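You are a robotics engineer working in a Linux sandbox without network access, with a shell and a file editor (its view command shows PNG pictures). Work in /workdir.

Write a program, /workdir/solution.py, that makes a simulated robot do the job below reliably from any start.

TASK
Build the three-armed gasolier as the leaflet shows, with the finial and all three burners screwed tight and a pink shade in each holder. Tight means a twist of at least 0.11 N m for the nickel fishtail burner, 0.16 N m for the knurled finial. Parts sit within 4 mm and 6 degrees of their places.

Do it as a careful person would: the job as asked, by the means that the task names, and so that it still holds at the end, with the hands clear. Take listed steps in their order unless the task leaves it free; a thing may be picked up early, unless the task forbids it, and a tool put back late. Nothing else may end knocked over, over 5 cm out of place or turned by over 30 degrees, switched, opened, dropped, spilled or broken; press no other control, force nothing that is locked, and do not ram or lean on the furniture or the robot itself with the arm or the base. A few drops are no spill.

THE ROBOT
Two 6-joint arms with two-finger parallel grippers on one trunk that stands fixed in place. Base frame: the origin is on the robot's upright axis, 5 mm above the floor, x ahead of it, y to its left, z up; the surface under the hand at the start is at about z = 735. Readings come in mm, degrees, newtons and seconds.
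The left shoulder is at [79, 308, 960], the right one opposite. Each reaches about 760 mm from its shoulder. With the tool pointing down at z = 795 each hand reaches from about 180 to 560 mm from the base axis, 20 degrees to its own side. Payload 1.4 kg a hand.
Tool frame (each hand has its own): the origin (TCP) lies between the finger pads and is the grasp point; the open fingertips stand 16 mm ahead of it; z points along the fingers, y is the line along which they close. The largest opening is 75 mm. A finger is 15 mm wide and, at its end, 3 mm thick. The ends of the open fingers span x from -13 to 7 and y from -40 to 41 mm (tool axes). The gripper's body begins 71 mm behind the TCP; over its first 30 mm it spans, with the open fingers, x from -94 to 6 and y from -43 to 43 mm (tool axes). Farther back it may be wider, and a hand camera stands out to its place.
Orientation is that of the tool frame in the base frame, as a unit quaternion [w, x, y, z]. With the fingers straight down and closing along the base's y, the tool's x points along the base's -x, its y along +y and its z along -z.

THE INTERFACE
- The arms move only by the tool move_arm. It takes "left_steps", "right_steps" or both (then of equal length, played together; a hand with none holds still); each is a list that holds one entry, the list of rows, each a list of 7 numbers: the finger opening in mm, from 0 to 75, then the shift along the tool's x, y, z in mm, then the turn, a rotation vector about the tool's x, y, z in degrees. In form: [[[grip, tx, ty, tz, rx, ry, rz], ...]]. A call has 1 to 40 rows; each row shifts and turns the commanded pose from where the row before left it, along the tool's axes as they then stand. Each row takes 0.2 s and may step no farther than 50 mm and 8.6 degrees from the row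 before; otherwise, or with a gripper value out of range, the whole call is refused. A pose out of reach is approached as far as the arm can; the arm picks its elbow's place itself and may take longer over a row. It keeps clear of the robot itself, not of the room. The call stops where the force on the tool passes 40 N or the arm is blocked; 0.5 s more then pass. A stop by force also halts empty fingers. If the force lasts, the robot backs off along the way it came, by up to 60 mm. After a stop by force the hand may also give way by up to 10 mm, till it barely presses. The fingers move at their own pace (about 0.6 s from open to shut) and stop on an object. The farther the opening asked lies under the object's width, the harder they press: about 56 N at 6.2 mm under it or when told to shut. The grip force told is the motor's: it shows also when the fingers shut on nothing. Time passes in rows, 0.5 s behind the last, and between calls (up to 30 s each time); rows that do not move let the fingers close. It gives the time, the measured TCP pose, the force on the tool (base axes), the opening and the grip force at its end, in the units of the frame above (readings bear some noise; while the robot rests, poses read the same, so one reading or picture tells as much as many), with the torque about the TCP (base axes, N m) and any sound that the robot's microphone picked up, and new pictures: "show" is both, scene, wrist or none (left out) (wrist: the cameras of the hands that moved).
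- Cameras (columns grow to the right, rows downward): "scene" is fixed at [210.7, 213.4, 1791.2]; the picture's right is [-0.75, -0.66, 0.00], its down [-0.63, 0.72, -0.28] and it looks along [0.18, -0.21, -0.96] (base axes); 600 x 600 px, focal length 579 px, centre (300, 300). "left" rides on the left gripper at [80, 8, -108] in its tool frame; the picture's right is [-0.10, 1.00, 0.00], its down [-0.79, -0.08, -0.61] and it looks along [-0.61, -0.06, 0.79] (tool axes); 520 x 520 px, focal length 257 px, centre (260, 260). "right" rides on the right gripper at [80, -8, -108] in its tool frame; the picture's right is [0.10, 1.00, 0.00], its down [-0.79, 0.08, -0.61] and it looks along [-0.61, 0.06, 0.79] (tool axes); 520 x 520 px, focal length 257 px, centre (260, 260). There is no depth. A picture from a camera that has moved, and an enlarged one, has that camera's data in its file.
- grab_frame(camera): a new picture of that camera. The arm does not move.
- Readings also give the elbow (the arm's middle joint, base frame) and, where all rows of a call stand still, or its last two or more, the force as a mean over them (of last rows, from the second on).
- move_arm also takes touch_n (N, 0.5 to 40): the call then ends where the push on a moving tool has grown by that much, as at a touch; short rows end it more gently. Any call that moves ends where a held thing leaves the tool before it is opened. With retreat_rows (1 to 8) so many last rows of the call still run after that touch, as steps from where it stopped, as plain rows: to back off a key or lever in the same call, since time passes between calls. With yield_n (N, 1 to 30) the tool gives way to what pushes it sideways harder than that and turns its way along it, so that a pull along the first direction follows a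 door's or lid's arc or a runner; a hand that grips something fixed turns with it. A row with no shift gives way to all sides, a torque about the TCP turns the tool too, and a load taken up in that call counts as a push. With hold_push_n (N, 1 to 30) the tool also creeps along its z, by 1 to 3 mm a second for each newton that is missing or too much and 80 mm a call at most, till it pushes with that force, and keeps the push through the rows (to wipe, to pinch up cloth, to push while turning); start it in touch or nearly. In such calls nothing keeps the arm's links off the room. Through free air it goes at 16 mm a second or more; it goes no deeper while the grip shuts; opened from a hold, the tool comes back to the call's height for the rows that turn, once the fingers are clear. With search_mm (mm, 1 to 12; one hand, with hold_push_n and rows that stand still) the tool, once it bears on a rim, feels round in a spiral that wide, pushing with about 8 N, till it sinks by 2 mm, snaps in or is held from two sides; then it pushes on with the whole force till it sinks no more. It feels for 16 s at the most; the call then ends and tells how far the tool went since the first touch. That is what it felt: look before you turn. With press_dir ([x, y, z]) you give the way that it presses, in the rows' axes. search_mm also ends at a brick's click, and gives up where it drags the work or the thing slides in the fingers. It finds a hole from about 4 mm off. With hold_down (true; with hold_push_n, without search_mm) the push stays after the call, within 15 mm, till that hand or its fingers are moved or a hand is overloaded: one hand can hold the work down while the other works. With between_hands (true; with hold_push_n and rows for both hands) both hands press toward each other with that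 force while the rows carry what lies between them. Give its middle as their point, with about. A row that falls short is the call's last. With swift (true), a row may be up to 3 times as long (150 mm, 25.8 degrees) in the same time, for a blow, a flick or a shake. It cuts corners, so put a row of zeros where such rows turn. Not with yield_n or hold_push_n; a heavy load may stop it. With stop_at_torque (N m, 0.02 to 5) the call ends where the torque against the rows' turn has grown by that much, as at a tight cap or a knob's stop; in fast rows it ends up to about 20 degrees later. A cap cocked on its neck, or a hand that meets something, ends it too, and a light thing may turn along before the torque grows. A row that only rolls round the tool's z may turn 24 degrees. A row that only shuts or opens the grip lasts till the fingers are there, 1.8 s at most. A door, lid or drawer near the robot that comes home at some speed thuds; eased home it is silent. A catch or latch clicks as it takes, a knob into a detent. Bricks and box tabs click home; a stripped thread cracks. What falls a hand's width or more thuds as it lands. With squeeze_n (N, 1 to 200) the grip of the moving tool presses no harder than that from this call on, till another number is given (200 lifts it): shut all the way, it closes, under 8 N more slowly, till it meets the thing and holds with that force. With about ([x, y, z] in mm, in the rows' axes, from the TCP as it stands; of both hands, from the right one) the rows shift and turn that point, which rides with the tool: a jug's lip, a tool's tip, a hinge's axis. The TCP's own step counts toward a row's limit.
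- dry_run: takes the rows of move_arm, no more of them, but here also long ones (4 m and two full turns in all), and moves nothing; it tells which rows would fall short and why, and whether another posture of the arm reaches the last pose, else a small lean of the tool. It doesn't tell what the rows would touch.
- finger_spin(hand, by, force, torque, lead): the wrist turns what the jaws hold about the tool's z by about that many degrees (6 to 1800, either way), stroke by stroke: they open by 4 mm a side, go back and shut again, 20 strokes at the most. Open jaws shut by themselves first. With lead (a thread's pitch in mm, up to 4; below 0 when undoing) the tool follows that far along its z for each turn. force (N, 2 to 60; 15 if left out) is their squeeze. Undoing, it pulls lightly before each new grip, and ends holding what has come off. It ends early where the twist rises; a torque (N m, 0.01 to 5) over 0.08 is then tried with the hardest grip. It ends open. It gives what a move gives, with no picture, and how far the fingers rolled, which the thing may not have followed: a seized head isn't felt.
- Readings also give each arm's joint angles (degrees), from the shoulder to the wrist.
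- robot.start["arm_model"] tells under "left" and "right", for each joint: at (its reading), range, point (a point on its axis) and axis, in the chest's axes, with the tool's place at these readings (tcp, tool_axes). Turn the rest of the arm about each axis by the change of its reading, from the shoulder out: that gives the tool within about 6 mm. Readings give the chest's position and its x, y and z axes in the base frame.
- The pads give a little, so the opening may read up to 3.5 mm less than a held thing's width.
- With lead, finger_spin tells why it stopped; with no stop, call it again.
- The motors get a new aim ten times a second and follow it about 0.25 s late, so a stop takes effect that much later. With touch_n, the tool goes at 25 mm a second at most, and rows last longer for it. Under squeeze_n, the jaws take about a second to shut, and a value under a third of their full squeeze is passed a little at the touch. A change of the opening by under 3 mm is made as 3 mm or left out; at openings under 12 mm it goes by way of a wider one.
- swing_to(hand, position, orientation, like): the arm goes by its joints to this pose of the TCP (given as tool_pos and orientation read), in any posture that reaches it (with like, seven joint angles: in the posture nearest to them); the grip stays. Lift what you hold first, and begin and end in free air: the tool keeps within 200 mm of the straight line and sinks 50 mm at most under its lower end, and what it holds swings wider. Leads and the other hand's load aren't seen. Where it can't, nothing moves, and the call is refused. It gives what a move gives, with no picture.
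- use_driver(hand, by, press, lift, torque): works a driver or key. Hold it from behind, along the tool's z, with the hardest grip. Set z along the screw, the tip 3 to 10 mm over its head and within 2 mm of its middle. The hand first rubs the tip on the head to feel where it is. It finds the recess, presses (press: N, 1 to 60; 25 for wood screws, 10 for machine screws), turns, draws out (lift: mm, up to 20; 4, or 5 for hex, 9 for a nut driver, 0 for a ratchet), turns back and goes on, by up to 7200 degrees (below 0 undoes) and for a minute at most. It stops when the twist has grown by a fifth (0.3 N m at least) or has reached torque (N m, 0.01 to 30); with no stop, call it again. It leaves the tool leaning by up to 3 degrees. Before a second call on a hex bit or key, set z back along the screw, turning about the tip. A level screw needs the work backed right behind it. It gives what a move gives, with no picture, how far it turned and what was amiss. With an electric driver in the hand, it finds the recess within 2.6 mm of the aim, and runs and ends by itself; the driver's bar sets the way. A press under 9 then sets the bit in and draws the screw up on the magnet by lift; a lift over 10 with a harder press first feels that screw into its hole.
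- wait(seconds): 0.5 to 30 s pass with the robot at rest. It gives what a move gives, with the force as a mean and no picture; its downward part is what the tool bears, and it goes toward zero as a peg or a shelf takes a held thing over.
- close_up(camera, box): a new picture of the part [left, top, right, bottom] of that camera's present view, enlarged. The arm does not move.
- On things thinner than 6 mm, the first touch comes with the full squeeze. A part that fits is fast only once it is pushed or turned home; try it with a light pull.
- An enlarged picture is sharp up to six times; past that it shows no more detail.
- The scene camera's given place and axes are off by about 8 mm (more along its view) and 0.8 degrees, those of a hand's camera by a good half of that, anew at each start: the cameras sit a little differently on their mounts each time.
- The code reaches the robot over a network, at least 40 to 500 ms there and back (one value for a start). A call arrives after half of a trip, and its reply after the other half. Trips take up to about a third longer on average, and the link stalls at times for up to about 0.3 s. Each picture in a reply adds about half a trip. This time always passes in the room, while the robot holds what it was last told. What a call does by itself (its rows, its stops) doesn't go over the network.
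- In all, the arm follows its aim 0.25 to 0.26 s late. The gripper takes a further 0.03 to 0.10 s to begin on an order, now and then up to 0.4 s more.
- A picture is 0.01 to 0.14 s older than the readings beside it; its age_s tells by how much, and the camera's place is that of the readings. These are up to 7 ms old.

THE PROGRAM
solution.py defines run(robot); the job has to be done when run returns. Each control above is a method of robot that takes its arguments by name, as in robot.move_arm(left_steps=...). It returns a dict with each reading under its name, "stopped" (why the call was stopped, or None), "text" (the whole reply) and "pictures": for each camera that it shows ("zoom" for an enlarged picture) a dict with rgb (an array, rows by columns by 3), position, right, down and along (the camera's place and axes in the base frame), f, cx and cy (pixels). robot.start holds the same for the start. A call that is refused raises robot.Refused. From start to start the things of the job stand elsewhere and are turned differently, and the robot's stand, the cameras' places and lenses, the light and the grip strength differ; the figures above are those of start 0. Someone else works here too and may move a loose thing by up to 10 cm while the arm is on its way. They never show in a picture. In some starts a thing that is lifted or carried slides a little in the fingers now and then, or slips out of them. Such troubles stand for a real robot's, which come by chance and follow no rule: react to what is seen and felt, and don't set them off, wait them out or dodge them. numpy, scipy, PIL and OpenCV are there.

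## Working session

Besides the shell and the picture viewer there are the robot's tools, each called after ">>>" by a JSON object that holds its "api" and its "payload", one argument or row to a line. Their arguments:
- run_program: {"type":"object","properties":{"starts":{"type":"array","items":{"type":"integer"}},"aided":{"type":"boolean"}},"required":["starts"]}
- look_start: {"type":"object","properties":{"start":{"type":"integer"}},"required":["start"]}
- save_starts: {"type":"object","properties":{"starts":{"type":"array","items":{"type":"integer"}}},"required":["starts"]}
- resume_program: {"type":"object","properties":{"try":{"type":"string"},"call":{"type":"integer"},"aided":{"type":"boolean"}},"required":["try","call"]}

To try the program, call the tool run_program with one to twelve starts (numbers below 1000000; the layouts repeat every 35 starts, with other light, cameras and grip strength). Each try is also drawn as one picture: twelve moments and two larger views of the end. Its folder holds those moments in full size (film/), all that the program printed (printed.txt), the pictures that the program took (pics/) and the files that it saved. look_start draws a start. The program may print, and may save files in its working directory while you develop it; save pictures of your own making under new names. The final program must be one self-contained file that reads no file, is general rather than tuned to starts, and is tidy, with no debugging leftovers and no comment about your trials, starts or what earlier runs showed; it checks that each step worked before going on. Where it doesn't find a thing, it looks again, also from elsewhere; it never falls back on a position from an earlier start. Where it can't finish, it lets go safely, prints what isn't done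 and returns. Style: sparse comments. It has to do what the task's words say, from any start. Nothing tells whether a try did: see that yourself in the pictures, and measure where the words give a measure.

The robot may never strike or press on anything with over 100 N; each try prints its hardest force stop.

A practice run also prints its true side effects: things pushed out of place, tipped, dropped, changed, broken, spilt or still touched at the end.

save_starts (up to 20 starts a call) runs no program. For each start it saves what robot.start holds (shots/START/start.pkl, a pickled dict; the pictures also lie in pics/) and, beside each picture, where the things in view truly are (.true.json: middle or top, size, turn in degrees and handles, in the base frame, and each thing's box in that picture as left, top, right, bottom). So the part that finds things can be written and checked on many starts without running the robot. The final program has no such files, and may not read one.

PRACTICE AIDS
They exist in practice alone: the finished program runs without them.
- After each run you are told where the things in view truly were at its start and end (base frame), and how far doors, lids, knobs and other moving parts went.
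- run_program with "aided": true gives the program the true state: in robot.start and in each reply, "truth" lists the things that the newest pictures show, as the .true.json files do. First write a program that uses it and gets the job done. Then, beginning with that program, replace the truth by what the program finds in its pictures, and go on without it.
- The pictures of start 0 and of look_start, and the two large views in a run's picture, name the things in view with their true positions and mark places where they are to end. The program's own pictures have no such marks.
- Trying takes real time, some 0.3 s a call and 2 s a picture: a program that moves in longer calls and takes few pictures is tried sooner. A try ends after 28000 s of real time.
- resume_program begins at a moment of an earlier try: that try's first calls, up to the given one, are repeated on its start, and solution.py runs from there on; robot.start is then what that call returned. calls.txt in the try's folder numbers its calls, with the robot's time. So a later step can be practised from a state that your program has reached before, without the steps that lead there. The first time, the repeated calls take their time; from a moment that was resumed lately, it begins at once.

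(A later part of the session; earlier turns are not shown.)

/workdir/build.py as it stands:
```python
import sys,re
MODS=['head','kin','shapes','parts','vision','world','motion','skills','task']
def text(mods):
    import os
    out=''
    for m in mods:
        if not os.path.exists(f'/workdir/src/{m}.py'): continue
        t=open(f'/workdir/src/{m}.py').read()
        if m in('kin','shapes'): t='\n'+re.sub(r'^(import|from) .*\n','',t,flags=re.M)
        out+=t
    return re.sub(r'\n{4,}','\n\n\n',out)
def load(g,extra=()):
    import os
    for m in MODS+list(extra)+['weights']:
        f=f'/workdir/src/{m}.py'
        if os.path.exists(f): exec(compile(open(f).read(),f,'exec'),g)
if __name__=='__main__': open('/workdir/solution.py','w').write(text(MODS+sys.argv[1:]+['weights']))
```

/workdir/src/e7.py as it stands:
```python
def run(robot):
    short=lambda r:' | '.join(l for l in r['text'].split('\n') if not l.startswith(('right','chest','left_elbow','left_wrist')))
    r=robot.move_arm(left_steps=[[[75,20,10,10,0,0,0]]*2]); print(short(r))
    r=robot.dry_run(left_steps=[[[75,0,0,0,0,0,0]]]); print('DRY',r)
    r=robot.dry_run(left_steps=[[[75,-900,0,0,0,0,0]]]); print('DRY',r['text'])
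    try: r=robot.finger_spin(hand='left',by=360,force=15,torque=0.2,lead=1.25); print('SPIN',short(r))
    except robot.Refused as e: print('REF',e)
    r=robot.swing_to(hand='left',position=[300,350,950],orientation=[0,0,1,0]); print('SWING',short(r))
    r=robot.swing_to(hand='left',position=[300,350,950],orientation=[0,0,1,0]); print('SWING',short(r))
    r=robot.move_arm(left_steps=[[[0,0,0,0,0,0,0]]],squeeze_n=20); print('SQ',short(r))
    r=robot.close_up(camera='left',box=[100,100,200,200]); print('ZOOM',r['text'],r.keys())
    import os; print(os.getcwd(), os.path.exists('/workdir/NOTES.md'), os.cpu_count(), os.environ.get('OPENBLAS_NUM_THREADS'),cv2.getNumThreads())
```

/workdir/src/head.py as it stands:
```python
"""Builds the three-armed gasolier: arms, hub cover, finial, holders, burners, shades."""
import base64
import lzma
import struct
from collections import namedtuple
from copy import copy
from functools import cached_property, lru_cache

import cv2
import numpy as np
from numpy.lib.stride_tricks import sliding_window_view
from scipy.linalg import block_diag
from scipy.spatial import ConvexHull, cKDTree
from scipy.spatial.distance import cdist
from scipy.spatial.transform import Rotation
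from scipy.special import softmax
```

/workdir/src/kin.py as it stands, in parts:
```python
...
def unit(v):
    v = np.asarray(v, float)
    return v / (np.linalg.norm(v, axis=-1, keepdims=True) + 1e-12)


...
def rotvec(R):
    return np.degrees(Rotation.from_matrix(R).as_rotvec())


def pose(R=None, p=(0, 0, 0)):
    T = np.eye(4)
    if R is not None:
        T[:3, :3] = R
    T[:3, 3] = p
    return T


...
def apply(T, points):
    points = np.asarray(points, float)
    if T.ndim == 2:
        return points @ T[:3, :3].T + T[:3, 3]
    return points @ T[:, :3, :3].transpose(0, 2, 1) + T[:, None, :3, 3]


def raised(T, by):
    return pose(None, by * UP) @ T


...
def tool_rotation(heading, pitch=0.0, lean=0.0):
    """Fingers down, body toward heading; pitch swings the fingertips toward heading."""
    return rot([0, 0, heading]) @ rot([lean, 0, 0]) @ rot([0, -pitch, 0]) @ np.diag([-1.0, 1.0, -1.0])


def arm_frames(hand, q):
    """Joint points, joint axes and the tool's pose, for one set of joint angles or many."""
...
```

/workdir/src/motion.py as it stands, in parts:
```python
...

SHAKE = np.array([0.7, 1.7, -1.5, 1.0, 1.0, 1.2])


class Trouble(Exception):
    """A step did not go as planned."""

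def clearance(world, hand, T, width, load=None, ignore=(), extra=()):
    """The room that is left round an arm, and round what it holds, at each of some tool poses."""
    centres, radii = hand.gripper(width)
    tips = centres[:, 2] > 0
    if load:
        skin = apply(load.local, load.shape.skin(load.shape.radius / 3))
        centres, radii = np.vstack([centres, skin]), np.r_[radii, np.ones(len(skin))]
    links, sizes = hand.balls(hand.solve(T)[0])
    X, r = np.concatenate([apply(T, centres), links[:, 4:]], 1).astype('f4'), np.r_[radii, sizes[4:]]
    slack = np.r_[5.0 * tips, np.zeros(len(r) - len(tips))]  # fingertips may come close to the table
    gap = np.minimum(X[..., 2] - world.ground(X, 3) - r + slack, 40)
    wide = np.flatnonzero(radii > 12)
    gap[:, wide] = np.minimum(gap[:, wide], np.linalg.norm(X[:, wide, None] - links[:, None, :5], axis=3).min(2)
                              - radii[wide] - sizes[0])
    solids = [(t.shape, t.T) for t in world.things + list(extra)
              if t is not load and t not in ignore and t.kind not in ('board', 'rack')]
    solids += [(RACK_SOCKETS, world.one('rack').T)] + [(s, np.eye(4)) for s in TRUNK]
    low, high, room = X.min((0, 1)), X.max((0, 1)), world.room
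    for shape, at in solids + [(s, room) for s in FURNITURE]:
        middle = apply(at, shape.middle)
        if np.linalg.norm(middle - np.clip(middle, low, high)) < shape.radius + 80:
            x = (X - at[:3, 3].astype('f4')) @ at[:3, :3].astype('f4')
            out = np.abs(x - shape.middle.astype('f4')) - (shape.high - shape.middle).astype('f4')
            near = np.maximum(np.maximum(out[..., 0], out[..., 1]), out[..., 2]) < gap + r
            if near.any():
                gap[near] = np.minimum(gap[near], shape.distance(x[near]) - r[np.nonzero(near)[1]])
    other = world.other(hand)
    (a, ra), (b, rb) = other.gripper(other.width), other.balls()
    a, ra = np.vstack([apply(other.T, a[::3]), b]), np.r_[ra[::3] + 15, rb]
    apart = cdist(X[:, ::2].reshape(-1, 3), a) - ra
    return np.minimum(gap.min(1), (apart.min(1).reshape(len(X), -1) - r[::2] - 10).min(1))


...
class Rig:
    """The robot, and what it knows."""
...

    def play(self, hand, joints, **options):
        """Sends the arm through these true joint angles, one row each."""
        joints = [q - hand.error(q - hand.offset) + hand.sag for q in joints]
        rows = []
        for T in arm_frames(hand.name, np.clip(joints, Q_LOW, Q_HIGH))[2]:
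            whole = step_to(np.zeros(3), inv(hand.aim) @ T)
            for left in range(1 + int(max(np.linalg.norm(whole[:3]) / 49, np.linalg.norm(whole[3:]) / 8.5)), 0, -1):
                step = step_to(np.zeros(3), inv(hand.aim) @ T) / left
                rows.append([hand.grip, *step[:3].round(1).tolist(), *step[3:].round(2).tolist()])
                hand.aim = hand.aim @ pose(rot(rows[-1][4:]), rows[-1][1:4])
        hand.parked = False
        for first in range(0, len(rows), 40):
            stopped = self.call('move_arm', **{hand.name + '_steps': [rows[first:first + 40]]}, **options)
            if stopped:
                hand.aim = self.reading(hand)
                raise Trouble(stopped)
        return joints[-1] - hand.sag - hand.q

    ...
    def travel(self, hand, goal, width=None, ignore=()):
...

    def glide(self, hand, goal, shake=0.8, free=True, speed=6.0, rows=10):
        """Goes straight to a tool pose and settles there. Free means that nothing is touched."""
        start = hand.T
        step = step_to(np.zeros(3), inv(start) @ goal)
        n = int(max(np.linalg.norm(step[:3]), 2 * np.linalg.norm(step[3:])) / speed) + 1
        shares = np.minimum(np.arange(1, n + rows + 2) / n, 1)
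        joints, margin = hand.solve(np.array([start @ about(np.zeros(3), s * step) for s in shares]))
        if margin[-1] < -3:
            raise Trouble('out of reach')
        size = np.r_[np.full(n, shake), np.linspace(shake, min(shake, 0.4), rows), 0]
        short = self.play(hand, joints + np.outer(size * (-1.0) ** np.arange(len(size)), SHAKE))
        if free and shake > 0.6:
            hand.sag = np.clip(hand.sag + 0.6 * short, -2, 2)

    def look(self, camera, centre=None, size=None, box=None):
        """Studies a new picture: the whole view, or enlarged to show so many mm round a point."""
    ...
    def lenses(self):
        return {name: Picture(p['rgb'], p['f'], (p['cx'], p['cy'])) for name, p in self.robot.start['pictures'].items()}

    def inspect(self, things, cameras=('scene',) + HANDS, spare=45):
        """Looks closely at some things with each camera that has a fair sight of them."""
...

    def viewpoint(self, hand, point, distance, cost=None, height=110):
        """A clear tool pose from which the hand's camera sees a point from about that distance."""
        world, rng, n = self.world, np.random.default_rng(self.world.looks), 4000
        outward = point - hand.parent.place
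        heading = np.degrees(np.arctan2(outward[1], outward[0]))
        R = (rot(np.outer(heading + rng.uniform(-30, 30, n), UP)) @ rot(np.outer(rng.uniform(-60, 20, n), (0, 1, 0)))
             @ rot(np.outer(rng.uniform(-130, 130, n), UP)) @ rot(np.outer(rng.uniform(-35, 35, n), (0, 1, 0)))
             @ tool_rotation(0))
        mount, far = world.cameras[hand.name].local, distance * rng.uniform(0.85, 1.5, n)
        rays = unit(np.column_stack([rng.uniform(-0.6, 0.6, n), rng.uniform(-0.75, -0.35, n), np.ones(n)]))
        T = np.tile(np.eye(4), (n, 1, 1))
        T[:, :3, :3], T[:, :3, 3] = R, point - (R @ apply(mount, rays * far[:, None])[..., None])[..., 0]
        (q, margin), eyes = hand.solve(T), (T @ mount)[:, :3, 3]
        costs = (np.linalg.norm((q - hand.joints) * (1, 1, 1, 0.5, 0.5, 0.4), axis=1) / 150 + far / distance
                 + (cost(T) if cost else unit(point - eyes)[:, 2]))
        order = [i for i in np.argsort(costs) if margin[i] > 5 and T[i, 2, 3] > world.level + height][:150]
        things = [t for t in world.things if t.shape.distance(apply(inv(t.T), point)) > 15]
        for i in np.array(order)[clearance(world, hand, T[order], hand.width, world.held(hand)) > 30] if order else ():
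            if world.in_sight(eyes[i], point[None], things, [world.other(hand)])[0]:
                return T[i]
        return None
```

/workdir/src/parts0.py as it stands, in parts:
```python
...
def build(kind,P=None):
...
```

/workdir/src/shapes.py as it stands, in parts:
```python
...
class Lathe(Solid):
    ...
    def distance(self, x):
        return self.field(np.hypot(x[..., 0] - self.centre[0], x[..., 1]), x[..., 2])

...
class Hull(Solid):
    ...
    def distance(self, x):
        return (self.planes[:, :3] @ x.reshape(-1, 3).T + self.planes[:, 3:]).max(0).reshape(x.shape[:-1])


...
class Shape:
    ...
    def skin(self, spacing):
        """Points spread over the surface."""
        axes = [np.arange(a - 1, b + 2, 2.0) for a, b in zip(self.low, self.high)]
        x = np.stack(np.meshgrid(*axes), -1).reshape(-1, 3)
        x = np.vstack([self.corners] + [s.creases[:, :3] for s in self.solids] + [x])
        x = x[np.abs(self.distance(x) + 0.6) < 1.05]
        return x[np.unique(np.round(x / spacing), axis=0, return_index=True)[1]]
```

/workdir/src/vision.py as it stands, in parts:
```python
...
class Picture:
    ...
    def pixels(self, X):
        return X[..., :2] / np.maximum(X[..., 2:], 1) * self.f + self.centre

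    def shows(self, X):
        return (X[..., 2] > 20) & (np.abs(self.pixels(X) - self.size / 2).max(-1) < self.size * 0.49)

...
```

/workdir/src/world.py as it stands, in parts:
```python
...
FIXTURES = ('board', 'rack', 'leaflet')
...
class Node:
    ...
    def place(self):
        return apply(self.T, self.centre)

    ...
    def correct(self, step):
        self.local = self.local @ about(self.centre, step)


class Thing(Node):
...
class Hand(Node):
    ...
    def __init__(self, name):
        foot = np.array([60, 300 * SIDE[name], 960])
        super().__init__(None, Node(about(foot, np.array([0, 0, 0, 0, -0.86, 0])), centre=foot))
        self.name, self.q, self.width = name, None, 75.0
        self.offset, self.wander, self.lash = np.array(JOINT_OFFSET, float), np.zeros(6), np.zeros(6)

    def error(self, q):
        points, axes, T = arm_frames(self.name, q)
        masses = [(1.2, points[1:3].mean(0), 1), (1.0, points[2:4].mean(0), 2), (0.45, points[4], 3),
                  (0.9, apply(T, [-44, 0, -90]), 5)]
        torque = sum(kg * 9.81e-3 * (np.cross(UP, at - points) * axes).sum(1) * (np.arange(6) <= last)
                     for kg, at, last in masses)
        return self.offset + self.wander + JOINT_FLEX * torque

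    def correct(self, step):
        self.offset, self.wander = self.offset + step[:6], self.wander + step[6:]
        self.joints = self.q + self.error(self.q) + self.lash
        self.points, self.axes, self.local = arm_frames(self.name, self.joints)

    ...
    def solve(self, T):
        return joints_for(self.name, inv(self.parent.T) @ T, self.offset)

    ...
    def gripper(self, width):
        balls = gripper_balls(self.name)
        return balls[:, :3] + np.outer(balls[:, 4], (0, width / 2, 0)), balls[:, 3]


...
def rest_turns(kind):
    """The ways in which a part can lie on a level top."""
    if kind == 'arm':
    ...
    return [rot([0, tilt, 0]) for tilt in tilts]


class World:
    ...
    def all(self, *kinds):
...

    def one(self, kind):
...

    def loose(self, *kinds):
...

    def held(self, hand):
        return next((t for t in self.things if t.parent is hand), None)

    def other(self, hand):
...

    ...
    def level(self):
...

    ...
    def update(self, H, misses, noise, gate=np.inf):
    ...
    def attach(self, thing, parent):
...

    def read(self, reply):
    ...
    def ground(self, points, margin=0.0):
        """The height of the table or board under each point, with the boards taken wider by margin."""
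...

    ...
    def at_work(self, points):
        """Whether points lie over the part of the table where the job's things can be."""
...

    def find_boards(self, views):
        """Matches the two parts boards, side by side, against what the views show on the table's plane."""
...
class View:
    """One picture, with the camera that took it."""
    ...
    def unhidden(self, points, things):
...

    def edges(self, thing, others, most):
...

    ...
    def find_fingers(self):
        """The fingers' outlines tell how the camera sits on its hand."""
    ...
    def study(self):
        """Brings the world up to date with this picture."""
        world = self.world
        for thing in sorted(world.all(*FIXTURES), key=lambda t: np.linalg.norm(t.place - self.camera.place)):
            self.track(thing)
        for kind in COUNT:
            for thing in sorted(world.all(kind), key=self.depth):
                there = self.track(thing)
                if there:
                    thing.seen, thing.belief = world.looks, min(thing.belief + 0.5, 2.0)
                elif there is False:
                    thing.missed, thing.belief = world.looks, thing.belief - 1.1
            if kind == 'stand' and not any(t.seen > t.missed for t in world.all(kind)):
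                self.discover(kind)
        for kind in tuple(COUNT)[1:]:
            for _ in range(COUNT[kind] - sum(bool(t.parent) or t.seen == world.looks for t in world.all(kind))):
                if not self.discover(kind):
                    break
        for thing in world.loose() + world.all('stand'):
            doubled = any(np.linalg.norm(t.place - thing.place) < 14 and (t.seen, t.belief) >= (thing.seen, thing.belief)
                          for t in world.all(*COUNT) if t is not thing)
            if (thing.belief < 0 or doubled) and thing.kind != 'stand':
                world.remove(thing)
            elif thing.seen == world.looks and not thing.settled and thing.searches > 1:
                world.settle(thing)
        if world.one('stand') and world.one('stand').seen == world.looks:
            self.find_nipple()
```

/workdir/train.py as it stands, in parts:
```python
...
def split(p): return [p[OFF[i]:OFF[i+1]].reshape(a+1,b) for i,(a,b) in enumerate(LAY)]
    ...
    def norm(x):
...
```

```bash
cd /workdir && cat > src/plan.py <<'EOF'


# ---- Planning: by which hands, grasps and stops on the table a part gets to its seat.

Grasp = namedtuple('Grasp', 'T centre width cost angle')
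Choice = namedtuple('Choice', 'cost T width')
Step = namedtuple('Step', 'hand grasp goal last cost')
SCREWED = ('finial', 'burner')
HOVER = 40.0


class Seat(Node):
    """Where a part belongs; depth is how far it slides on."""

    def __init__(self, kind, parent, local, depth):
        super().__init__(local, parent)
        self.kind, self.depth, self.part, self.done = kind, depth, None, False


def grasp_family(centre, width, reaches, angles, yaw=0):
    return [Grasp(pose(tool_rotation(yaw, a), centre) @ pose(None, (0, 0, reach - 15.5)), np.array(centre, float), width,
                  cost, a) for reach, cost in reaches for a in angles]


@lru_cache(None)
def grasps(kind):
    """Reaches say how far the fingertips pass the gripped point, each with its cost."""
    steep, any_way = range(-50, 61, 10), range(-120, 121, 10)
    if kind == 'arm':
        return (grasp_family((0, 0, 33), 14.5, [(6, 0)], steep) + grasp_family((20, 0, 31.5), 8.7, [(7, 3)], steep)
                + grasp_family((STUD_OUT, 0, 40), 22, [(5, 3)], any_way, 90))
    height, width, reaches, angles = {
        'stand': (112, 5.5, [(12, 0)], steep), 'cover': (6.5, 58, [(4.3, 0), (2.3, 1.5)], steep),
        'holder': (12, 51, [(7, 0), (3, 1.5)], steep), 'shade': (38, 57.2, [(9, 0), (3, 1.5)], any_way),
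        'finial': (9, 24.1, [(5.5, 0), (2.5, 2)], any_way), 'burner': (21, 19.7, [(5, 0), (2, 2)], any_way)}[kind]
    return grasp_family((0, 0, height), width, reaches, angles)


def levelled(T):
    """The same pose of a round part, with its y axis level."""
    y = unit(np.cross(UP, T[:3, 2]) + [0, 1e-7, 0])
    return pose(np.column_stack([np.cross(y, T[:3, 2]), y, T[:3, 2]]), T[:3, 3])


def spins(step):
    return np.array([pose(rot([0, 0, a])) for a in range(0, 360, step)])


def tipped(kind, grasp):
    """A part that is held at a flat angle is let go on the edge of its foot, and rights itself."""
    camera_side, wedge_side, most = {'finial': (45, 28, 27), 'burner': (52, 36, 12), 'shade': (60, 45, 8)}.get(kind, (0,) * 3)
    angle = np.clip(grasp.angle - np.clip(grasp.angle, -wedge_side, camera_side), -most, most)
    return resting(kind, rot([0, angle, 0]), np.zeros(3)), abs(angle) / 10


def resting(kind, R, spot):
    shape = SHAPES[kind]
    return pose(R, spot - R @ shape.middle * (1, 1, 0) - (shape.corners @ R[2]).min() * UP)


def rate_poses(world, hand, T, widths, lift, **more):
    """The cost of working at each tool pose and rising from it, and the best of some openings there."""
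    margin = np.minimum(hand.solve(T)[1], hand.solve(raised(T, lift))[1] + 1)
    costs, best = np.full(len(T), np.inf), np.zeros(len(T))
    live = (margin > 2) & (T[:, 2, 2] < -0.2)
    for extra, width in enumerate(widths):
        centres, radii = hand.gripper(width)
        i = np.flatnonzero(live)
        i = i[(T[i, 2, :3] @ centres.T + T[i, 2, 3:] - radii).min(1, initial=np.inf) > world.level]
        gap = np.full(len(i), np.inf)
        for height in (0, 0.4 * lift, lift):
            if len(i):
                gap = np.minimum(gap, clearance(world, hand, raised(T[i], height), width, alone=True, **more))
                i, gap = i[gap > 0.5], gap[gap > 0.5]
        cost = 0.5 * extra + 3 / (margin[i] - 1) + 5 / gap + 2 * (1 + T[i, 2, 2])
        best[i[cost < costs[i]]], costs[i] = width, np.minimum(cost, costs[i])
        live[i[gap > 4]] = False
    return costs, best


def choices(world, hand, kind, at, among=None, lift=HOVER, setting=False, step=15, **more):
    """For each grasp, the best tool pose at which to take or leave a part that has this pose."""
    among = among or grasps(kind)
    at, turns = (at, spins(180)) if kind == 'arm' else (levelled(at), spins(step))
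    lean = [tipped(kind, g) if setting and at[2, 2] > 0.99 else (np.eye(4), 0) for g in among]
    T = at @ turns @ np.array([L @ g.T for g, (L, _) in zip(among, lean)])[:, None]
    costs, widths = np.zeros((2, *T.shape[:2]))
    for width in {g.width for g in among}:
        same = np.array([g.width == width for g in among])
        rated = rate_poses(world, hand, T[same].reshape(-1, 4, 4), (min(width + 20, 75), width + 8), lift, **more)
        costs[same], widths[same] = np.reshape(rated, (2, same.sum(), -1))
    return [Choice(c.min() + extra, t[c.argmin()], w[c.argmin()]) for c, t, w, (_, extra) in zip(costs, T, widths, lean)]


def free_spots(world, part, keep_off):
    """Level places with room round them: some for both hands, then some for each."""
    x = np.stack(np.meshgrid(np.arange(TABLE_EDGE + 55, 200, 12), np.arange(-500, 400, 12), 0), -1).reshape(-1, 3)
    x, size = apply(world.room, x), min(part.shape.radius, 35)
    x[:, 2] = world.ground(x, size + 5)
    things = [t for t in world.all('leaflet', 'nipple', *COUNT) if t is not part] + keep_off
    taken = np.vstack([apply(t.T, t.shape.skin(20)) for t in things] + [apply(world.one('rack').T, RACK_SOCKETS.skin(20))])
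    room = cKDTree(taken[:, :2]).query(x[:, :2])[0] - size
    fit = (x[:, 2] == world.ground(x, -size - 5)) & (room > 20) & (PLATE.distance(x + 90 * UP) > 70)
    x, crowding = x[fit], 1500 / room[fit]
    reach = np.array([np.linalg.norm((x - h.parent.place)[:, :2], axis=1) for h in world.hands.values()])
    spots, near = [], np.linalg.norm(x - part.place, axis=1) / 6
    for cost in (reach.max(0), abs(reach[0] - 310) + near, abs(reach[1] - 310) + near,
                 np.maximum(reach[0] - 140, reach[1]), np.maximum(reach[0], reach[1] - 140), reach.max(0)):
        if len(x):
            spots.append(x[np.argmin(cost + crowding)])
            crowding = crowding + 200 * (np.linalg.norm(x - spots[-1], axis=1) < 45)
    return spots


def next_step(world, part, seat, keep_off, shunned, aside=False):
    """The first move of the cheapest way to the seat. Aside asks for a way that begins with a stop on the table."""
    kind, hands, among = part.kind, list(world.hands.values()), grasps(part.kind)

    def costs(at, **more):
        return np.array([[c.cost for c in choices(world, hand, kind, at, **more)] for hand in hands])

    def stop(R, spot):
        at = resting(kind, R, spot)
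        more = dict(ignore=[part], extra=[Thing(kind, at)], step=30 if R[2, 2] > 0.9 else 180)
        taking = costs(at, **more)
        leaving = costs(at, setting=True, **more) if R[2, 2] > 0.9 and kind in SCREWED + ('shade',) else taking
        return at, taking, leaving + (R[2, 2] < 0.9) + 3 * (kind == 'arm')

    own = 3 + np.array([[g.cost + 1.5 * shunned.count((hand, id(g))) for g in among] for hand in hands])
    never = np.full(own.shape, np.inf)
    seated = costs(seat.T, lift=seat.depth + 15, ignore=[part, seat.part], extra=[Thing(kind, seat.T)])
    if kind in SCREWED:
        seated[:, [g.angle != 0 for g in among]] = np.inf
    nodes, spots = [(part.T, costs(part.T), never), (seat.T, never, seated)], None
    lying = min(rest_turns(kind), key=lambda R: np.linalg.norm(R[2] - (part.T if kind == 'arm' else levelled(part.T))[2, :3]))
    if kind in ('finial', 'shade') and lying[2, 2] < 0.9:
        lying = rest_turns(kind)[1]
    for enough in (9.5, 15, np.inf):
        links = np.array([[taking + own + leaving for _, _, leaving in nodes] for _, taking, _ in nodes])
        links[0, 1] += np.inf if aside else 0
        to_go = np.where(np.arange(len(nodes)) == 1, 0, np.inf)
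        for _ in range(3):
            to_go = np.minimum(to_go, (links.min((2, 3)) + to_go).min(1))
        total = links[0] + to_go[:, None, None]
        if total.min() < enough:
            node, hand, grasp = np.unravel_index(total.argmin(), total.shape)
            return Step(hands[hand], among[grasp], nodes[node][0], node == 1, total.min())
        if spots is None:
            spots = free_spots(world, part, keep_off)
            yaws = range(0, 360, 90) if kind == 'arm' else [0]
            nodes += [stop(rot([0, 0, a]) @ rest_turns(kind)[0], spot) for spot in spots for a in yaws]
        elif lying[2, 2] < 0.9 and enough < np.inf:
            nodes += [stop(rot([0, 0, a]) @ lying, spot) for spot in spots[:3] for a in range(0, 360, 45)]
    raise Trouble('no way found to bring the %s to its place' % kind)


def stand_site(world, seats):
    """A pose for the stand at which the hands can work straight down on every screw, and few parts are in the way."""
    stand, room = world.one('stand'), world.room
    sites = np.array([stand.T] + [pose(rot([0, 0, a]) @ stand.T[:3, :3], apply(room, (x, y, 0)))
                                  for x in range(-100, 90, 15) for y in range(-75, 76, 15) for a in range(-60, 61, 15)])
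    screws = apply(sites, [apply(inv(stand.T), s.place) for s in seats if s.kind in SCREWED])
    reach = np.min([np.linalg.norm((screws - h.parent.place)[..., :2], axis=2) for h in world.hands.values()], 0)
    ahead, moved = apply(inv(room), screws)[..., 0], np.linalg.norm(sites[:, :3, 3] - stand.T[:3, 3], axis=1)
    over = np.stack([reach - 435, 235 - reach, TABLE_EDGE + 70 - ahead, ahead - 150, 250 - screws[..., 0]])
    costs = (np.maximum(over, 0) ** 2).sum((0, 2)) / 150 + moved / 150 + 2 * (moved > 0)
    costs += 1 - sites[:, :3, 0] @ stand.T[:3, 0]
    foot = np.vstack([stand.shape.corners[::5], apply(world.one('nipple').local, SHAPES['nipple'].corners)])
    costs[1:] += 1000 * (world.ground(apply(sites[1:], foot), 8).max(1) > world.level)
    for part in world.loose():
        apart = np.linalg.norm((sites[:, :3, 3] - part.place)[:, :2], axis=1) - part.shape.radius
        costs += 6 * (apart < 85) if part.kind == 'arm' else np.clip((150 - apart) / 60, 0, 1)
    return sites[costs.argmin()], costs[0] - costs.min()
EOF
python - <<'EOF'
p='/workdir/src/motion.py'; s=open(p).read()
s=s.replace("ignore=(), extra=()):\n    \"\"\"The room","ignore=(), extra=(), alone=False):\n    \"\"\"The room")
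s=s.replace("    other = world.other(hand)\n    (a, ra)","    if alone:\n        return gap.min(1)\n    other = world.other(hand)\n    (a, ra)")
s=s.replace('''    slack = np.r_[5.0 * tips, np.zeros(len(r) - len(tips))]  # fingertips may come close to the table
    gap = np.minimum(X[..., 2] - world.ground(X, 3) - r + slack, 40)
''','''    gap = np.minimum(X[..., 2] - world.ground(X, 3) - r, 40)
    if alone:
        gap[:, tips] *= 6  # fingertips may come close to the table
''').replace("tips = centres[:, 2] > 0","tips = np.flatnonzero(centres[:, 2] > 0)")
open(p,'w').write(s)
p='/workdir/src/shapes.py'; s=open(p).read()
s=s.replace('''        axes = [np.arange(a - 1, b + 2, 2.0) for a, b in zip(self.low, self.high)]''','''        axes = [np.arange(a - 1, b + 2, max(2.0, self.radius / 50)) for a, b in zip(self.low, self.high)]''')
open(p,'w').write(s)
p='/workdir/build.py'; s=open(p).read()
s=s.replace("'motion','skills'","'motion','plan','skills'")
open(p,'w').write(s)
EOF
cat >> src/plan.py <<'EOF'


def seats_of(stand):
    """All seats, in the leaflet's order."""
    arms = [Seat('arm', stand, S, SOCKET_TOP - SOCKET_FLOOR) for S in SOCKETS]
    hub, cup = SOCKET_FLOOR + BLOCK_TOP, STUD_FLOOR + HOLDER_FLOOR
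    on_rod = [Seat(kind, stand, pose(None, z * UP), ROD_TOP - z) for kind, z in (('cover', hub), ('finial', hub + COVER_TOP))]
    return arms + on_rod + [
        Seat(kind, arm, pose(None, (STUD_OUT, 0, z)), depth)
        for kind, z, depth in (('holder', STUD_FLOOR, STUD_TOP - STUD_FLOOR), ('burner', cup, STUD_TOP - cup), ('shade', cup, 12))
        for arm in arms]
EOF
cat > plantest.py <<'EOF'
import os,sys,pickle,time,json,glob; os.environ['OPENBLAS_NUM_THREADS']='1'
import build; build.load(globals()); np.set_printoptions(precision=1,suppress=True,linewidth=200)
def truth_world(objs):
    W=World(); o=dict(objs); W.table.local=pose(None,(0,0,o['board'][2,3]))
    for h in W.hands.values(): h.q=np.array([-20,6,100,73,90,-20.]); h.correct(np.zeros(12))
    for k,T in objs:
        if k=='nipple': continue
        t=W.add(Thing(k,T),np.zeros(6))
        if k=='stand': W.things.append(Thing('nipple',np.eye(4),t))
    return W
if __name__=='__main__':
  for r in sys.argv[1:]:
    W=truth_world(pickle.load(open(r+'/fit.pkl','rb'))['objs']); st=W.one('stand'); S=seats_of(st); t0=time.process_time()
    site,gain=stand_site(W,S); out='%s site %s->%s turn %.0f gain %.0f |'%(r[-3:],st.T[:2,3],site[:2,3],rotvec(site[:3,:3]@st.T[:3,:3].T)[2],gain)
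    old=st.local; st.local=site; ghost=[Thing(s.kind,s.T) for s in S]+[Thing('stand',site)]; n=0
    def do(p,s,aside=False):
        global out,n
        out+=' '+p.kind[:3]+('*' if aside else '')+('~' if p.T[2,2]<.7 else '')+':'
        for _ in range(5):
            try: x=next_step(W,p,s,ghost,[],aside)
            except Trouble: out+='FAIL%s'%apply(inv(W.room),p.place)[:2]; p.local=s.T; break
            out+='%s%d'%(x.hand.name[0].upper(),x.grasp.angle)+('(%.0f)'%x.cost if _==0 and x.cost>(8 if x.last else 14) else ''); p.local=x.goal; n+=1
            if x.last or aside: break
    for p in W.loose():
        if np.linalg.norm((p.place-site[:3,3])[:2])-p.shape.radius<(75 if p.kind=='arm' else 130): do(p,next(s for s in S if s.kind==p.kind),True)
    for s in S:
        c=W.loose(s.kind)
        if not c: continue
        p=min(c,key=lambda p:np.linalg.norm(p.place-site[:3,3])); do(p,s); W.attach(p,st)
    print(out,'n',n,'t %.0f'%(time.process_time()-t0),flush=True)
EOF
python plantest.py runs/008* runs/012_start10* > tmp/p1.txt 2>&1 & python plantest.py runs/012_start1[123]* > tmp/p2.txt 2>&1; wait; cat tmp/p1.txt tmp/p2.txt
```

```text
t35 site [496.   28.7]->[347.5 -38. ] turn -15 gain 241 | hol*:R0 sha*:L-30 hol*:R10 bur*~:R-70(15) bur*~:R70 arm:R10 arm:L20 arm:L0 cov:L0 fin~:L-40L0 hol:R0 hol:R0 hol:R0 bur:R0 bur~:L-110(16)L-40L0 bur:R0 sha:R0 sha:R10 sha~:R120L50 n 23 t 12
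t38 site [377.3 228. ]->[377.3 228. ] turn 0 gain 0 | sha*:L0 arm:L0 arm:L20 arm:L20 cov:L0 fin~:L-120(18)L-40L0 hol:L-20 hol:L-10 hol:R20 bur~:R-50L0 bur:L0 bur~:R70L0 sha:L-10 sha:L0 sha:L0 n 19 t 9
t40 site [525.  192.4]->[403.8 254.5] turn 0 gain 145 | arm*:L-30 cov*:L0 arm:L0 arm:L20 arm:L20 cov:L0 fin~:L100(16)L60L0 hol:L0 hol:L0 hol:L0 bur~:R60(16)L0 bur:R0L0 bur~:R60(14)L0 sha~:L-60(9) sha:L30 sha:R30 n 21 t 9
t45 site [566.4  57.9]->[412.4 122.7] turn 0 gain 473 | arm*~:L-30(15) hol*:L-10 arm:L10 arm:L50 arm:L0 cov:FAIL[255.3 295.3] fin~:L80(14)L0 hol:L-10 hol:L0 hol:R0 bur~:R-50L0 bur:R0L0 bur~:R-50R0 sha:L40 sha:R50 sha~:R100R50 n 20 t 10
106 site [467.5 168.3]->[362.9 109.6] turn 15 gain 60 | sha*:L-10 bur*~:FAIL[-65.6 -62.6] arm:L10 arm:L10 arm:L40(10) cov:L0 fin~:L110(17)R60L0 hol:L30 hol:L-30 hol:R40 bur:L0 bur:L0 bur~:FAIL[ 161.4 -199.7] sha:L0 sha:R-20 sha~:R-90R-40 n 17 t 11
107 site [464.  167.8]->[415.  187.6] turn 30 gain 54 | bur*~:R-80(15) arm:L10 arm:L20 arm:FAIL[234.2 342.9] cov:L10 fin~:L60L0 hol:L50 hol:L20 hol:R30 bur~:R-40L0 bur:R0L0 bur~:R-40L0 sha~:L-60(9) sha:L0 sha:R30 n 18 t 10
109 site [429.1 176. ]->[351.6 143.3] turn 0 gain 23 | sha*:R-10 sha*:L0 hol*:L-10 arm:L0 arm:L20 arm:L0 cov:L0 fin~:L-50L0 hol:L40 hol:L60 hol:R0 bur:L0 bur~:R-80(16)R-40L0 bur~:R-40R0 sha:L0 sha:L30 sha:L0 n 21 t 10
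111 site [419.2 163.6]->[358.3 157.1] turn 0 gain 17 | sha*:L0 sha*~:L-100 arm:L-10 arm:L20 arm:L50 cov:L0 fin~:L80(16)L0 hol:L0 hol:L0 hol:R20 bur~:L-40L0 bur:L0 bur~:R-40L0 sha~:L-30 sha:L0 sha:R30 n 19 t 9
112 site [418.7 145. ]->[403.3 154.2] turn 15 gain 10 | bur*~:L-50 arm:L0 arm:L0 arm:L0 cov:L0 fin~:L-90(28)L-40L0 hol:L-10 hol:L-10 hol:R-10 bur:L0 bur:L0 bur~:R-100(16)R-40L0 sha:L0 sha:R30 sha:R-10 n 19 t 9
113 site [458.5 184.1]->[401.8 248.2] turn 30 gain 42 | bur*~:FAIL[-66.8  74.3] fin*~:FAIL[56.6 86.4] arm:L0 arm:L10 arm:L50(11) cov:L30 fin:L0 hol:L0 hol:R50 hol:R30 bur:L0 bur~:R-50L0 bur:L0 sha:L0 sha:R50 sha:R30 n 15 t 8
114 site [474.2 172.5]->[353.5 107.3] turn 15 gain 74 | hol*:R0 hol*:L-30 bur*~:R100(16) arm:L0 arm:L20 arm:L40(8) cov:L0 fin~:L-50L0 hol:L0 hol:L0 hol:R0 bur:L0 bur~:R60L0 bur~:R-40R0 sha:L20 sha:R30 sha~:R100R40 n 21 t 10
116 site [489.7 158.7]->[359.6 105.7] turn 15 gain 100 | hol*:FAIL[-83.9  19.6] hol*:L-20 arm:L0 arm:L10 arm:L10 cov:L40(8) fin~:L100(16)R-40L0 hol:L0 hol:L0 hol:R0 bur~:R70(16)L0 bur:R0L0 bur~:FAIL[ 204.5 -259.5] sha:R40 sha:R30 sha~:R90R40 n 19 t 12
117 site [444.6 130.3]->[412.3 185.4] turn 45 gain 44 | hol*:L10 cov*:L10 arm:L0 arm:L20 arm:L40 cov:L10 fin~:L-50L0 hol:L20 hol:L30 hol:R30 bur~:R-80(19)R-40L0 bur~:R60L0 bur:R0L0 sha:L10 sha:R40 sha~:R90L-40 n 22 t 11
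118 site [549.2  96.8]->[407.1 165.8] turn 0 gain 344 | sha*:L0 arm*:L0 arm:L0 arm:L20 arm:L20 cov:L20 fin~:R120(17)R60L0 hol:L30 hol:R40 hol:R0 bur~:R-50L0 bur~:R60L0 bur:R0 sha:L-10 sha:R50 sha~:FAIL[ 220.8 -284.3] n 19 t 10
125 site [465.8 111. ]->[345.3 139.2] turn 0 gain 80 | arm*:L20(15) bur*~:L70(14) arm:L0 arm:L20 arm:L20 cov:L0 fin~:L70L0 hol:L30 hol:L30 hol:R0 bur~:L60(15)L0 bur:L0 bur:R0 sha:R40 sha:R40 sha:R0 n 18 t 7
136 site [411.5 189.5]->[399.1 158.1] turn 0 gain 4 | sha*~:L-40 arm*:L10 hol*:L10 arm:L10 arm:L20 arm:L0 cov:L0 fin~:L80(15)L0 hol:L0 hol:L10 hol:R50 bur~:FAIL[ 171.7 -222.5] bur:R20L0 bur~:R-40L0 sha:L0 sha:L-10 sha:R40 n 19 t 9
```

```bash
cd /workdir && python - <<'EOF'
p='/workdir/src/motion.py'; s=open(p).read()
s+='''
    def scan(self, camera, points):
        """Looks over those of these points on the table that a camera can see. Gives the others."""
        world = self.world
        view = View(world, world.cameras[camera], self.lenses[camera])
        left = view.unhidden(points, world.all('leaflet', 'stand', 'shade')) & (unit(points - view.camera.place)[:, 2] < -0.22)
        hidden = points[~left]
        while left.any():
            apart = cdist(*[unit(points[left] - view.camera.place)] * 2)
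            together = apart * np.linalg.norm(points[left] - view.camera.place, axis=1)[:, None] < 160
            best = np.argmax(together.sum(1) * together[:, apart.sum(1).argmax()])
            self.look(camera, points[left][best], 400)
            left[left] = ~together[best]
        return hidden

    def take_stock(self):
        """Looks over the table, and from nearer where that is not enough, till every part is known."""
        world = self.world
        grid = np.stack(np.meshgrid(np.arange(TABLE_EDGE + 15, 330, 40), np.arange(-560, 560, 40), 20), -1).reshape(-1, 3)
        grid = apply(world.room, grid)
        unseen = grid = grid[world.at_work(grid)]
        cameras = HANDS + ('scene',)
        for _ in range(14):
            for name in cameras:
                hidden = self.scan(name, unseen)
                unseen = unseen if name == 'scene' else hidden
            for thing in world.loose() + world.all('stand'):
                if thing in world.things and (thing.belief < 1.3 or thing.best_scale < 1):
                    self.inspect([thing])
            vague = [t for t in world.loose() if t.belief < 1.3 and world.lacking(t.kind)]
            if not any(map(world.lacking, COUNT)):
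                return True
            unseen = unseen if len(unseen) else grid
            point = vague[0].place if vague else unseen[(cdist(unseen, unseen) < 130).sum(1).argmax()]
            unseen = unseen[np.linalg.norm(unseen - point, axis=1) > 45]
            hand = min(self.hands, key=lambda h: np.linalg.norm(h.parent.place - point))
            cameras = [hand.name]
            with suppress(Trouble):
                self.travel(hand, self.viewpoint(hand, point, 270, height=170))
                self.look(hand.name, point, 300)
        return False

    def wake(self):
        """Finds the boards, which give the frame for everything else on the table."""
        world = self.world
        views = [world.view(name, self.robot.start['pictures'][name]) for name in HANDS + ('scene',)]
        for view in views[:2]:
            view.find_fingers()
        for turn in (0, 25, -50):
            if turn:
                for hand in self.hands:
                    self.play(hand, [hand.joints + (0, 0, 0, 0, 0, turn)])
                views = [world.view(name, self.robot.grab_frame(camera=name)['pictures'][name]) for name in world.cameras]
            if world.find_boards(views):
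                for view in views:
                    view.study()
                return
        raise Trouble('the parts boards are not to be seen')

    def park(self, hand):
        """Takes a hand to its own side, from where it watches the stand."""
        world = self.world

        def cost(T):
            ends = apply(T, [(0, 0, 0), (90, 0, -110), (-90, 0, -70), (-44, 0, -200)])
            y = SIDE[hand.name] * ends[..., 1]
            return (np.maximum(330 - np.linalg.norm((ends - stand.place)[..., :2], axis=2).min(1), 0)
                    + np.maximum(290 - y.min(1), 0) + 0.3 * abs(T[:, 2, 3] - world.level - 220)) / 30

        if not hand.parked:
            stand = world.one('stand')
            distance = np.linalg.norm(stand.place - (290, 430 * SIDE[hand.name], 1080))
            self.travel(hand, self.viewpoint(hand, stand.place + 50 * UP, 0.85 * distance, cost, 170), 75)
            hand.parked = True
'''
s=s.replace('''                return T[i]
        return None
''','''                return T[i]
        raise Trouble('no place to look from')
''')
s=s.replace('''        joints = [q - hand.error(q - hand.offset) + hand.sag for q in joints]
        rows = []
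        for T in arm_frames(hand.name, np.clip(joints, Q_LOW, Q_HIGH))[2]:''','''        joints = [q - hand.error(q - hand.offset) for q in joints]
        weights = np.linspace(hand.weight, hand.weight if weight is None else weight, len(joints))
        give = np.outer(weights, np.cross(hand.axes, hand.local[:3, 3] - hand.points)[:, 2] * JOINT_GIVE)
        rows, hand.weight = [], weights[-1]
        for T in arm_frames(hand.name, np.clip(joints + hand.sag + give, Q_LOW, Q_HIGH))[2]:''')
s=s.replace("def play(self, hand, joints, **options):","def play(self, hand, joints, weight=None, **options):")
s=s.replace("return joints[-1] - hand.sag - hand.q","return joints[-1] - hand.q")
s=s.replace("speed=6.0, rows=10):","speed=6.0, rows=10, weight=None):").replace("SHAKE))\n        if free","SHAKE), weight)\n        if free")
s=s.replace("SHAKE = np.array([0.7, 1.7, -1.5, 1.0, 1.0, 1.2])\n","SHAKE = np.array([0.7, 1.7, -1.5, 1.0, 1.0, 1.2])\nJOINT_GIVE = np.degrees(1e-3 / np.array([80, 80, 80, 10, 10, 10]))  # degrees to the N mm\n")
open(p,'w').write(s)
p='/workdir/src/world.py'; s=open(p).read()
s=s.replace("self.name, self.q, self.width = name, None, 75.0","self.name, self.q, self.width, self.weight = name, None, 75.0, 0.0")
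s=s.replace("(0.9, apply(T, [-44, 0, -90]), 5)]","(0.9, apply(T, [-44, 0, -90]), 5), (self.weight / 9.81, T[:3, 3], 5)]")
s=s.replace('''    def held(self, hand):''','''    def lacking(self, kind):
        return sum(t.belief >= 1.3 or bool(t.parent) for t in self.all(kind)) < COUNT[kind]

    def held(self, hand):''')
s=s.replace("if (thing.belief < 0 or doubled) and thing.kind != 'stand':","surplus = thing.belief < 1.3 and thing.seen < world.looks - 12 and not world.lacking(thing.kind)\n            if (thing.belief < 0 or doubled or surplus) and thing.kind != 'stand':")
open(p,'w').write(s)
p='/workdir/src/head.py'; s=open(p).read()
s=s.replace("from copy","from contextlib import suppress\nfrom copy")
open(p,'w').write(s)
EOF
cat > src/dev.py <<'EOF'


# ---- development only
import time, pickle, os, sys, traceback, functools
np.set_printoptions(precision=1, suppress=True, linewidth=220)
cv2.setNumThreads(0)
_D = dict(n=0, f=None, rig=None, depth=0, truth=[], views=[], clock=0.0, rec=[])


def log(*a):
    if _D['f'] is None: _D['f'] = open('log.txt', 'w')
    print('%4d %5.0f %s' % (_D['n'], _D['clock'], '  ' * _D['depth']), *a, file=_D['f'], flush=True)


def brief(x):
    if isinstance(x, Hand): return x.name
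    if isinstance(x, Node): return '%s%s' % (getattr(x, 'kind', ''), x.place.round())
    if isinstance(x, np.ndarray) and x.shape == (4, 4): return '%s/%.0f' % (x[:3, 3], np.degrees(np.arccos(min(1, abs(x[2, 2])))))
    if isinstance(x, Grasp): return 'g(%d,%.0f,%.1f)' % (x.angle, x.width, x.cost)
    if isinstance(x, (list, tuple)): return '(' + ' '.join(map(brief, x)) + ')'
    if isinstance(x, float): return '%.2f' % x
    return str(x)


def traced(f):
    @functools.wraps(f)
    def g(*a, **k):
        log(f.__name__, *map(brief, a[1:3] if f.__name__ in ('next_step',) else () if f.__name__ == 'stand_site' else a[1:]), *['%s=%s' % (n, brief(v)) for n, v in k.items()]); _D['depth'] += 1
        try:
            r = f(*a, **k)
            if r is not None: log('->', brief(r))
            return r
        except Trouble as e:
            log('TROUBLE', e); raise
        finally: _D['depth'] -= 1
    return g


class Spy:
    def __init__(self, robot): self.r, self.start, self.Refused = robot, robot.start, robot.Refused
    def __getattr__(self, name):
        def f(**k):
            _D['n'] += 1; r = getattr(self.r, name)(**k); _D['clock'] = r.get('clock', _D['clock']); _D['truth'] = r.get('truth', _D['truth'])
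            if name == 'finger_spin': log(k, ' | '.join(l for l in r['text'].split('\n') if not l.startswith(('right', 'left', 'chest'))), r[k['hand'] + '_width'])
            elif r['stopped']: log('STOPPED', r['stopped'])
            for l in r['text'].split('\n'):
                if 'sound' in l or 'heard' in l: log('SOUND', l)
            return r
        return f


def overlay(view):
    im = (255 * (view.picture.rgb / 255) ** .7).astype('u1'); W = view.world; eye = view.camera.place
    for t in W.things:
        X = apply(inv(view.camera.T), t.place)
        if t.kind in FIXTURES or not view.picture.shows(X) and t.kind != 'stand': continue
        e = view.edges(t, [], 250)
        for u in view.picture.pixels(apply(inv(view.camera.T) @ t.T, e[:, :3])):
            cv2.circle(im, tuple(np.round(u * 16).astype(int)), 12, (0, 255, 0) if t.seen == W.looks else (255, 0, 0) if t.missed == W.looks else (0, 255, 255), -1, cv2.LINE_AA, 4)
    return im


_study = View.study
def _study2(self, *a, **k):
    W = self.world; name = next(n for n, c in W.cameras.items() if c is self.camera); before = {t: t.place for t in W.things}; t0 = time.process_time()
    os.makedirs('v', exist_ok=True); pickle.dump((W, name, a, k), open('v/%04d.pkl' % _D['n'], 'wb'))
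    _study(self, *a, **k); t0 = time.process_time() - t0
    cv2.imwrite('v/%04d.jpg' % _D['n'], overlay(self)[..., ::-1])
    mark = lambda t: t.kind[:3] + ('-' if t.missed == W.looks else '+new' if t not in before else '(%.0f)' % np.linalg.norm(t.place - before[t]) if np.linalg.norm(t.place - before[t]) > 1.5 else '')
    log('.', name, 'x%.1f' % (self.picture.f / (579 if name == 'scene' else 257)), '%.1fs' % t0, *[mark(t) for t in W.things if W.looks in (t.seen, t.missed)], *['gone:' + t.kind for t in before if t not in W.things])
View.study = _study2


def truth_of(kind, near):
    c = [t for t in _D['truth'] if t['name'].endswith(kind)]
    return min(c, key=lambda t: np.linalg.norm(t['centre'] - near)) if c else None


def report(W):
    for t in W.things:
        if t.kind in COUNT:
            u = truth_of(t.kind, t.place)
            log('   ', t.kind, t.place, 'tilt %.0f b %.1f s %.1f' % (np.degrees(np.arccos(min(1, t.T[2, 2]))), t.belief, t.best_scale), u and (t.place - u['centre'], u['tilt']))


def save(rig, name):
    r, rig.robot = rig.robot, None
    pickle.dump((rig, _D['n']), open(name, 'wb')); rig.robot = r


def setup(robot, cls):
    sys.modules.setdefault(__name__, type(sys)('m')).__dict__.update({k: v for k, v in globals().items() if isinstance(v, type)})
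    for c in cls.__mro__[:-1]:
        for n, f in list(vars(c).items()):
            if callable(f) and n not in ('__init__', 'reading', 'call', 'play', 'look', 'inspect', 'viewpoint', 'scan', 'offset', 'tool_for', 'others', 'keep_off', 'mounted'): setattr(c, n, traced(f))
    for n in ('next_step', 'stand_site'): globals()[n] = traced(globals()[n])
    return Spy(robot)


Shape.__reduce__ = lambda self: (_ShapeOf, (next(k for k, v in SHAPES.items() if v is self),))
class _ShapeOf:
    def __new__(cls, k): return SHAPES[k]
EOF
cat > src/e8.py <<'EOF'
def run(robot):
    robot=setup(robot,Rig); g=Rig(robot)
    try:
        g.wake(); ok=g.take_stock(); report(g.world)
        for h in g.hands: g.park(h); log(h.T[:3,3],h.q); g.look(h.name)
        g.inspect([g.world.one('stand')])
        save(g,'s0.pkl'); log('cpu',time.process_time())
    except Exception: log(traceback.format_exc()); print('EXC')
EOF
python build.py dev e8 && python -c "import solution"
```

```text
(no output)
```

>>> {"api": "run_program", "payload": {
  "starts": [0,1],
  "aided": true
}}

```text
start 0: the program ran to its end; ended at 96 s after 63 calls; force stops 0; side effects: none; picture: runs/014_start0/film.png
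truly, at the start (base frame, mm): gasolier stand middle [506.0, 28.0, 802.0], turned -92.0 degrees; scroll arm middle [402.0, 94.0, 761.0], turned 80.0 degrees; pierced glass holder middle [277.0, -170.0, 752.0], turned -116.0 degrees; pink tulip shade middle [356.0, -33.0, 769.0], turned -58.0 degrees; scroll arm middle [417.0, 322.0, 770.0], turned -94.0 degrees; pierced glass holder middle [433.0, -151.0, 752.0], turned 115.0 degrees; pink tulip shade middle [620.0, -269.0, 764.0], turned 89.0 degrees; scroll arm middle [487.0, 318.0, 770.0], turned -94.0 degrees; pierced glass holder middle [300.0, -444.0, 743.0], turned -166.0 degrees; pink tulip shade middle [522.0, -142.0, 779.0], turned 114.0 degrees; bronze hub cover middle [540.0, 227.0, 752.0], turned -167.0 degrees; nickel fishtail burner middle [292.0, 117.0, 745.0], turned 145.0 degrees; nickel fishtail burner middle [388.0, -251.0, 763.0], turned -94.0 degrees; nickel fishtail burner middle [473.0, -54.0, 745.0], turned 167.0 degrees; knurled finial middle [589.0, 120.0, 747.0], turned -179.0 degrees; gasolier glass parts board middle [403.0, -252.0, 740.0], turned -94.0 degrees
truly, at the end (base frame, mm): gasolier stand middle [506.0, 28.0, 802.0], turned -92.0 degrees; scroll arm middle [402.0, 94.0, 761.0], turned 80.0 degrees; pierced glass holder middle [277.0, -170.0, 752.0], turned -116.0 degrees; pink tulip shade middle [356.0, -33.0, 769.0], turned -58.0 degrees; scroll arm middle [417.0, 322.0, 770.0], turned -94.0 degrees; pierced glass holder middle [433.0, -151.0, 752.0], turned 115.0 degrees; pink tulip shade middle [620.0, -269.0, 764.0], turned 89.0 degrees; scroll arm middle [487.0, 318.0, 770.0], turned -94.0 degrees; pierced glass holder middle [300.0, -444.0, 743.0], turned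 -166.0 degrees; pink tulip shade middle [522.0, -142.0, 779.0], turned 114.0 degrees; bronze hub cover middle [540.0, 227.0, 752.0], turned -167.0 degrees; nickel fishtail burner middle [292.0, 117.0, 745.0], turned 145.0 degrees; nickel fishtail burner middle [388.0, -251.0, 763.0], turned -94.0 degrees; nickel fishtail burner middle [473.0, -54.0, 745.0], turned 167.0 degrees; knurled finial middle [589.0, 120.0, 747.0], turned -179.0 degrees; gasolier glass parts board middle [403.0, -252.0, 740.0], turned -94.0 degrees

start 1: the program ran to its end; ended at 35 s after 26 calls; force stops 0; side effects: none; picture: runs/014_start1/film.png
truly, at the start (base frame, mm): gasolier stand middle [477.0, 169.0, 805.0], turned -84.0 degrees; scroll arm middle [367.0, 262.0, 764.0], turned 96.0 degrees; pierced glass holder middle [470.0, -112.0, 755.0], turned 117.0 degrees; pink tulip shade middle [577.0, -304.0, 767.0], turned -164.0 degrees; scroll arm middle [627.0, 500.0, 764.0], turned -31.0 degrees; pierced glass holder middle [278.0, -228.0, 754.0], turned -108.0 degrees; pink tulip shade middle [270.0, 138.0, 772.0], turned -148.0 degrees; scroll arm middle [234.0, 365.0, 769.0], turned -73.0 degrees; pierced glass holder middle [641.0, -121.0, 746.0], turned -123.0 degrees; pink tulip shade middle [467.0, -284.0, 772.0], turned 156.0 degrees; bronze hub cover middle [485.0, 391.0, 755.0], turned -110.0 degrees; nickel fishtail burner middle [338.0, 105.0, 748.0], turned 152.0 degrees; nickel fishtail burner middle [404.0, -113.0, 766.0], turned -86.0 degrees; nickel fishtail burner middle [574.0, -15.0, 748.0], turned 17.0 degrees; knurled finial middle [400.0, 573.0, 760.0], turned 103.0 degrees; gasolier glass parts board middle [419.0, -112.0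, 743.0], turned -86.0 degrees
truly, at the end (base frame, mm): gasolier stand middle [477.0, 169.0, 805.0], turned -84.0 degrees; scroll arm middle [367.0, 262.0, 764.0], turned 96.0 degrees; pierced glass holder middle [470.0, -112.0, 755.0], turned 117.0 degrees; pink tulip shade middle [577.0, -304.0, 767.0], turned -164.0 degrees; scroll arm middle [627.0, 500.0, 764.0], turned -31.0 degrees; pink tulip shade middle [270.0, 138.0, 772.0], turned -148.0 degrees; scroll arm middle [234.0, 365.0, 769.0], turned -73.0 degrees; pierced glass holder middle [641.0, -121.0, 746.0], turned -123.0 degrees; pink tulip shade middle [467.0, -284.0, 772.0], turned 156.0 degrees; bronze hub cover middle [485.0, 391.0, 755.0], turned -110.0 degrees; nickel fishtail burner middle [338.0, 105.0, 748.0], turned 152.0 degrees; nickel fishtail burner middle [404.0, -113.0, 766.0], turned -86.0 degrees; nickel fishtail burner middle [574.0, -15.0, 748.0], turned 17.0 degrees; knurled finial middle [400.0, 573.0, 760.0], turned 103.0 degrees; gasolier arm parts board middle [378.0, 456.0, 752.0], turned -86.0 degrees; gasolier glass parts board middle [419.0, -112.0, 743.0], turned -86.0 degrees
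```

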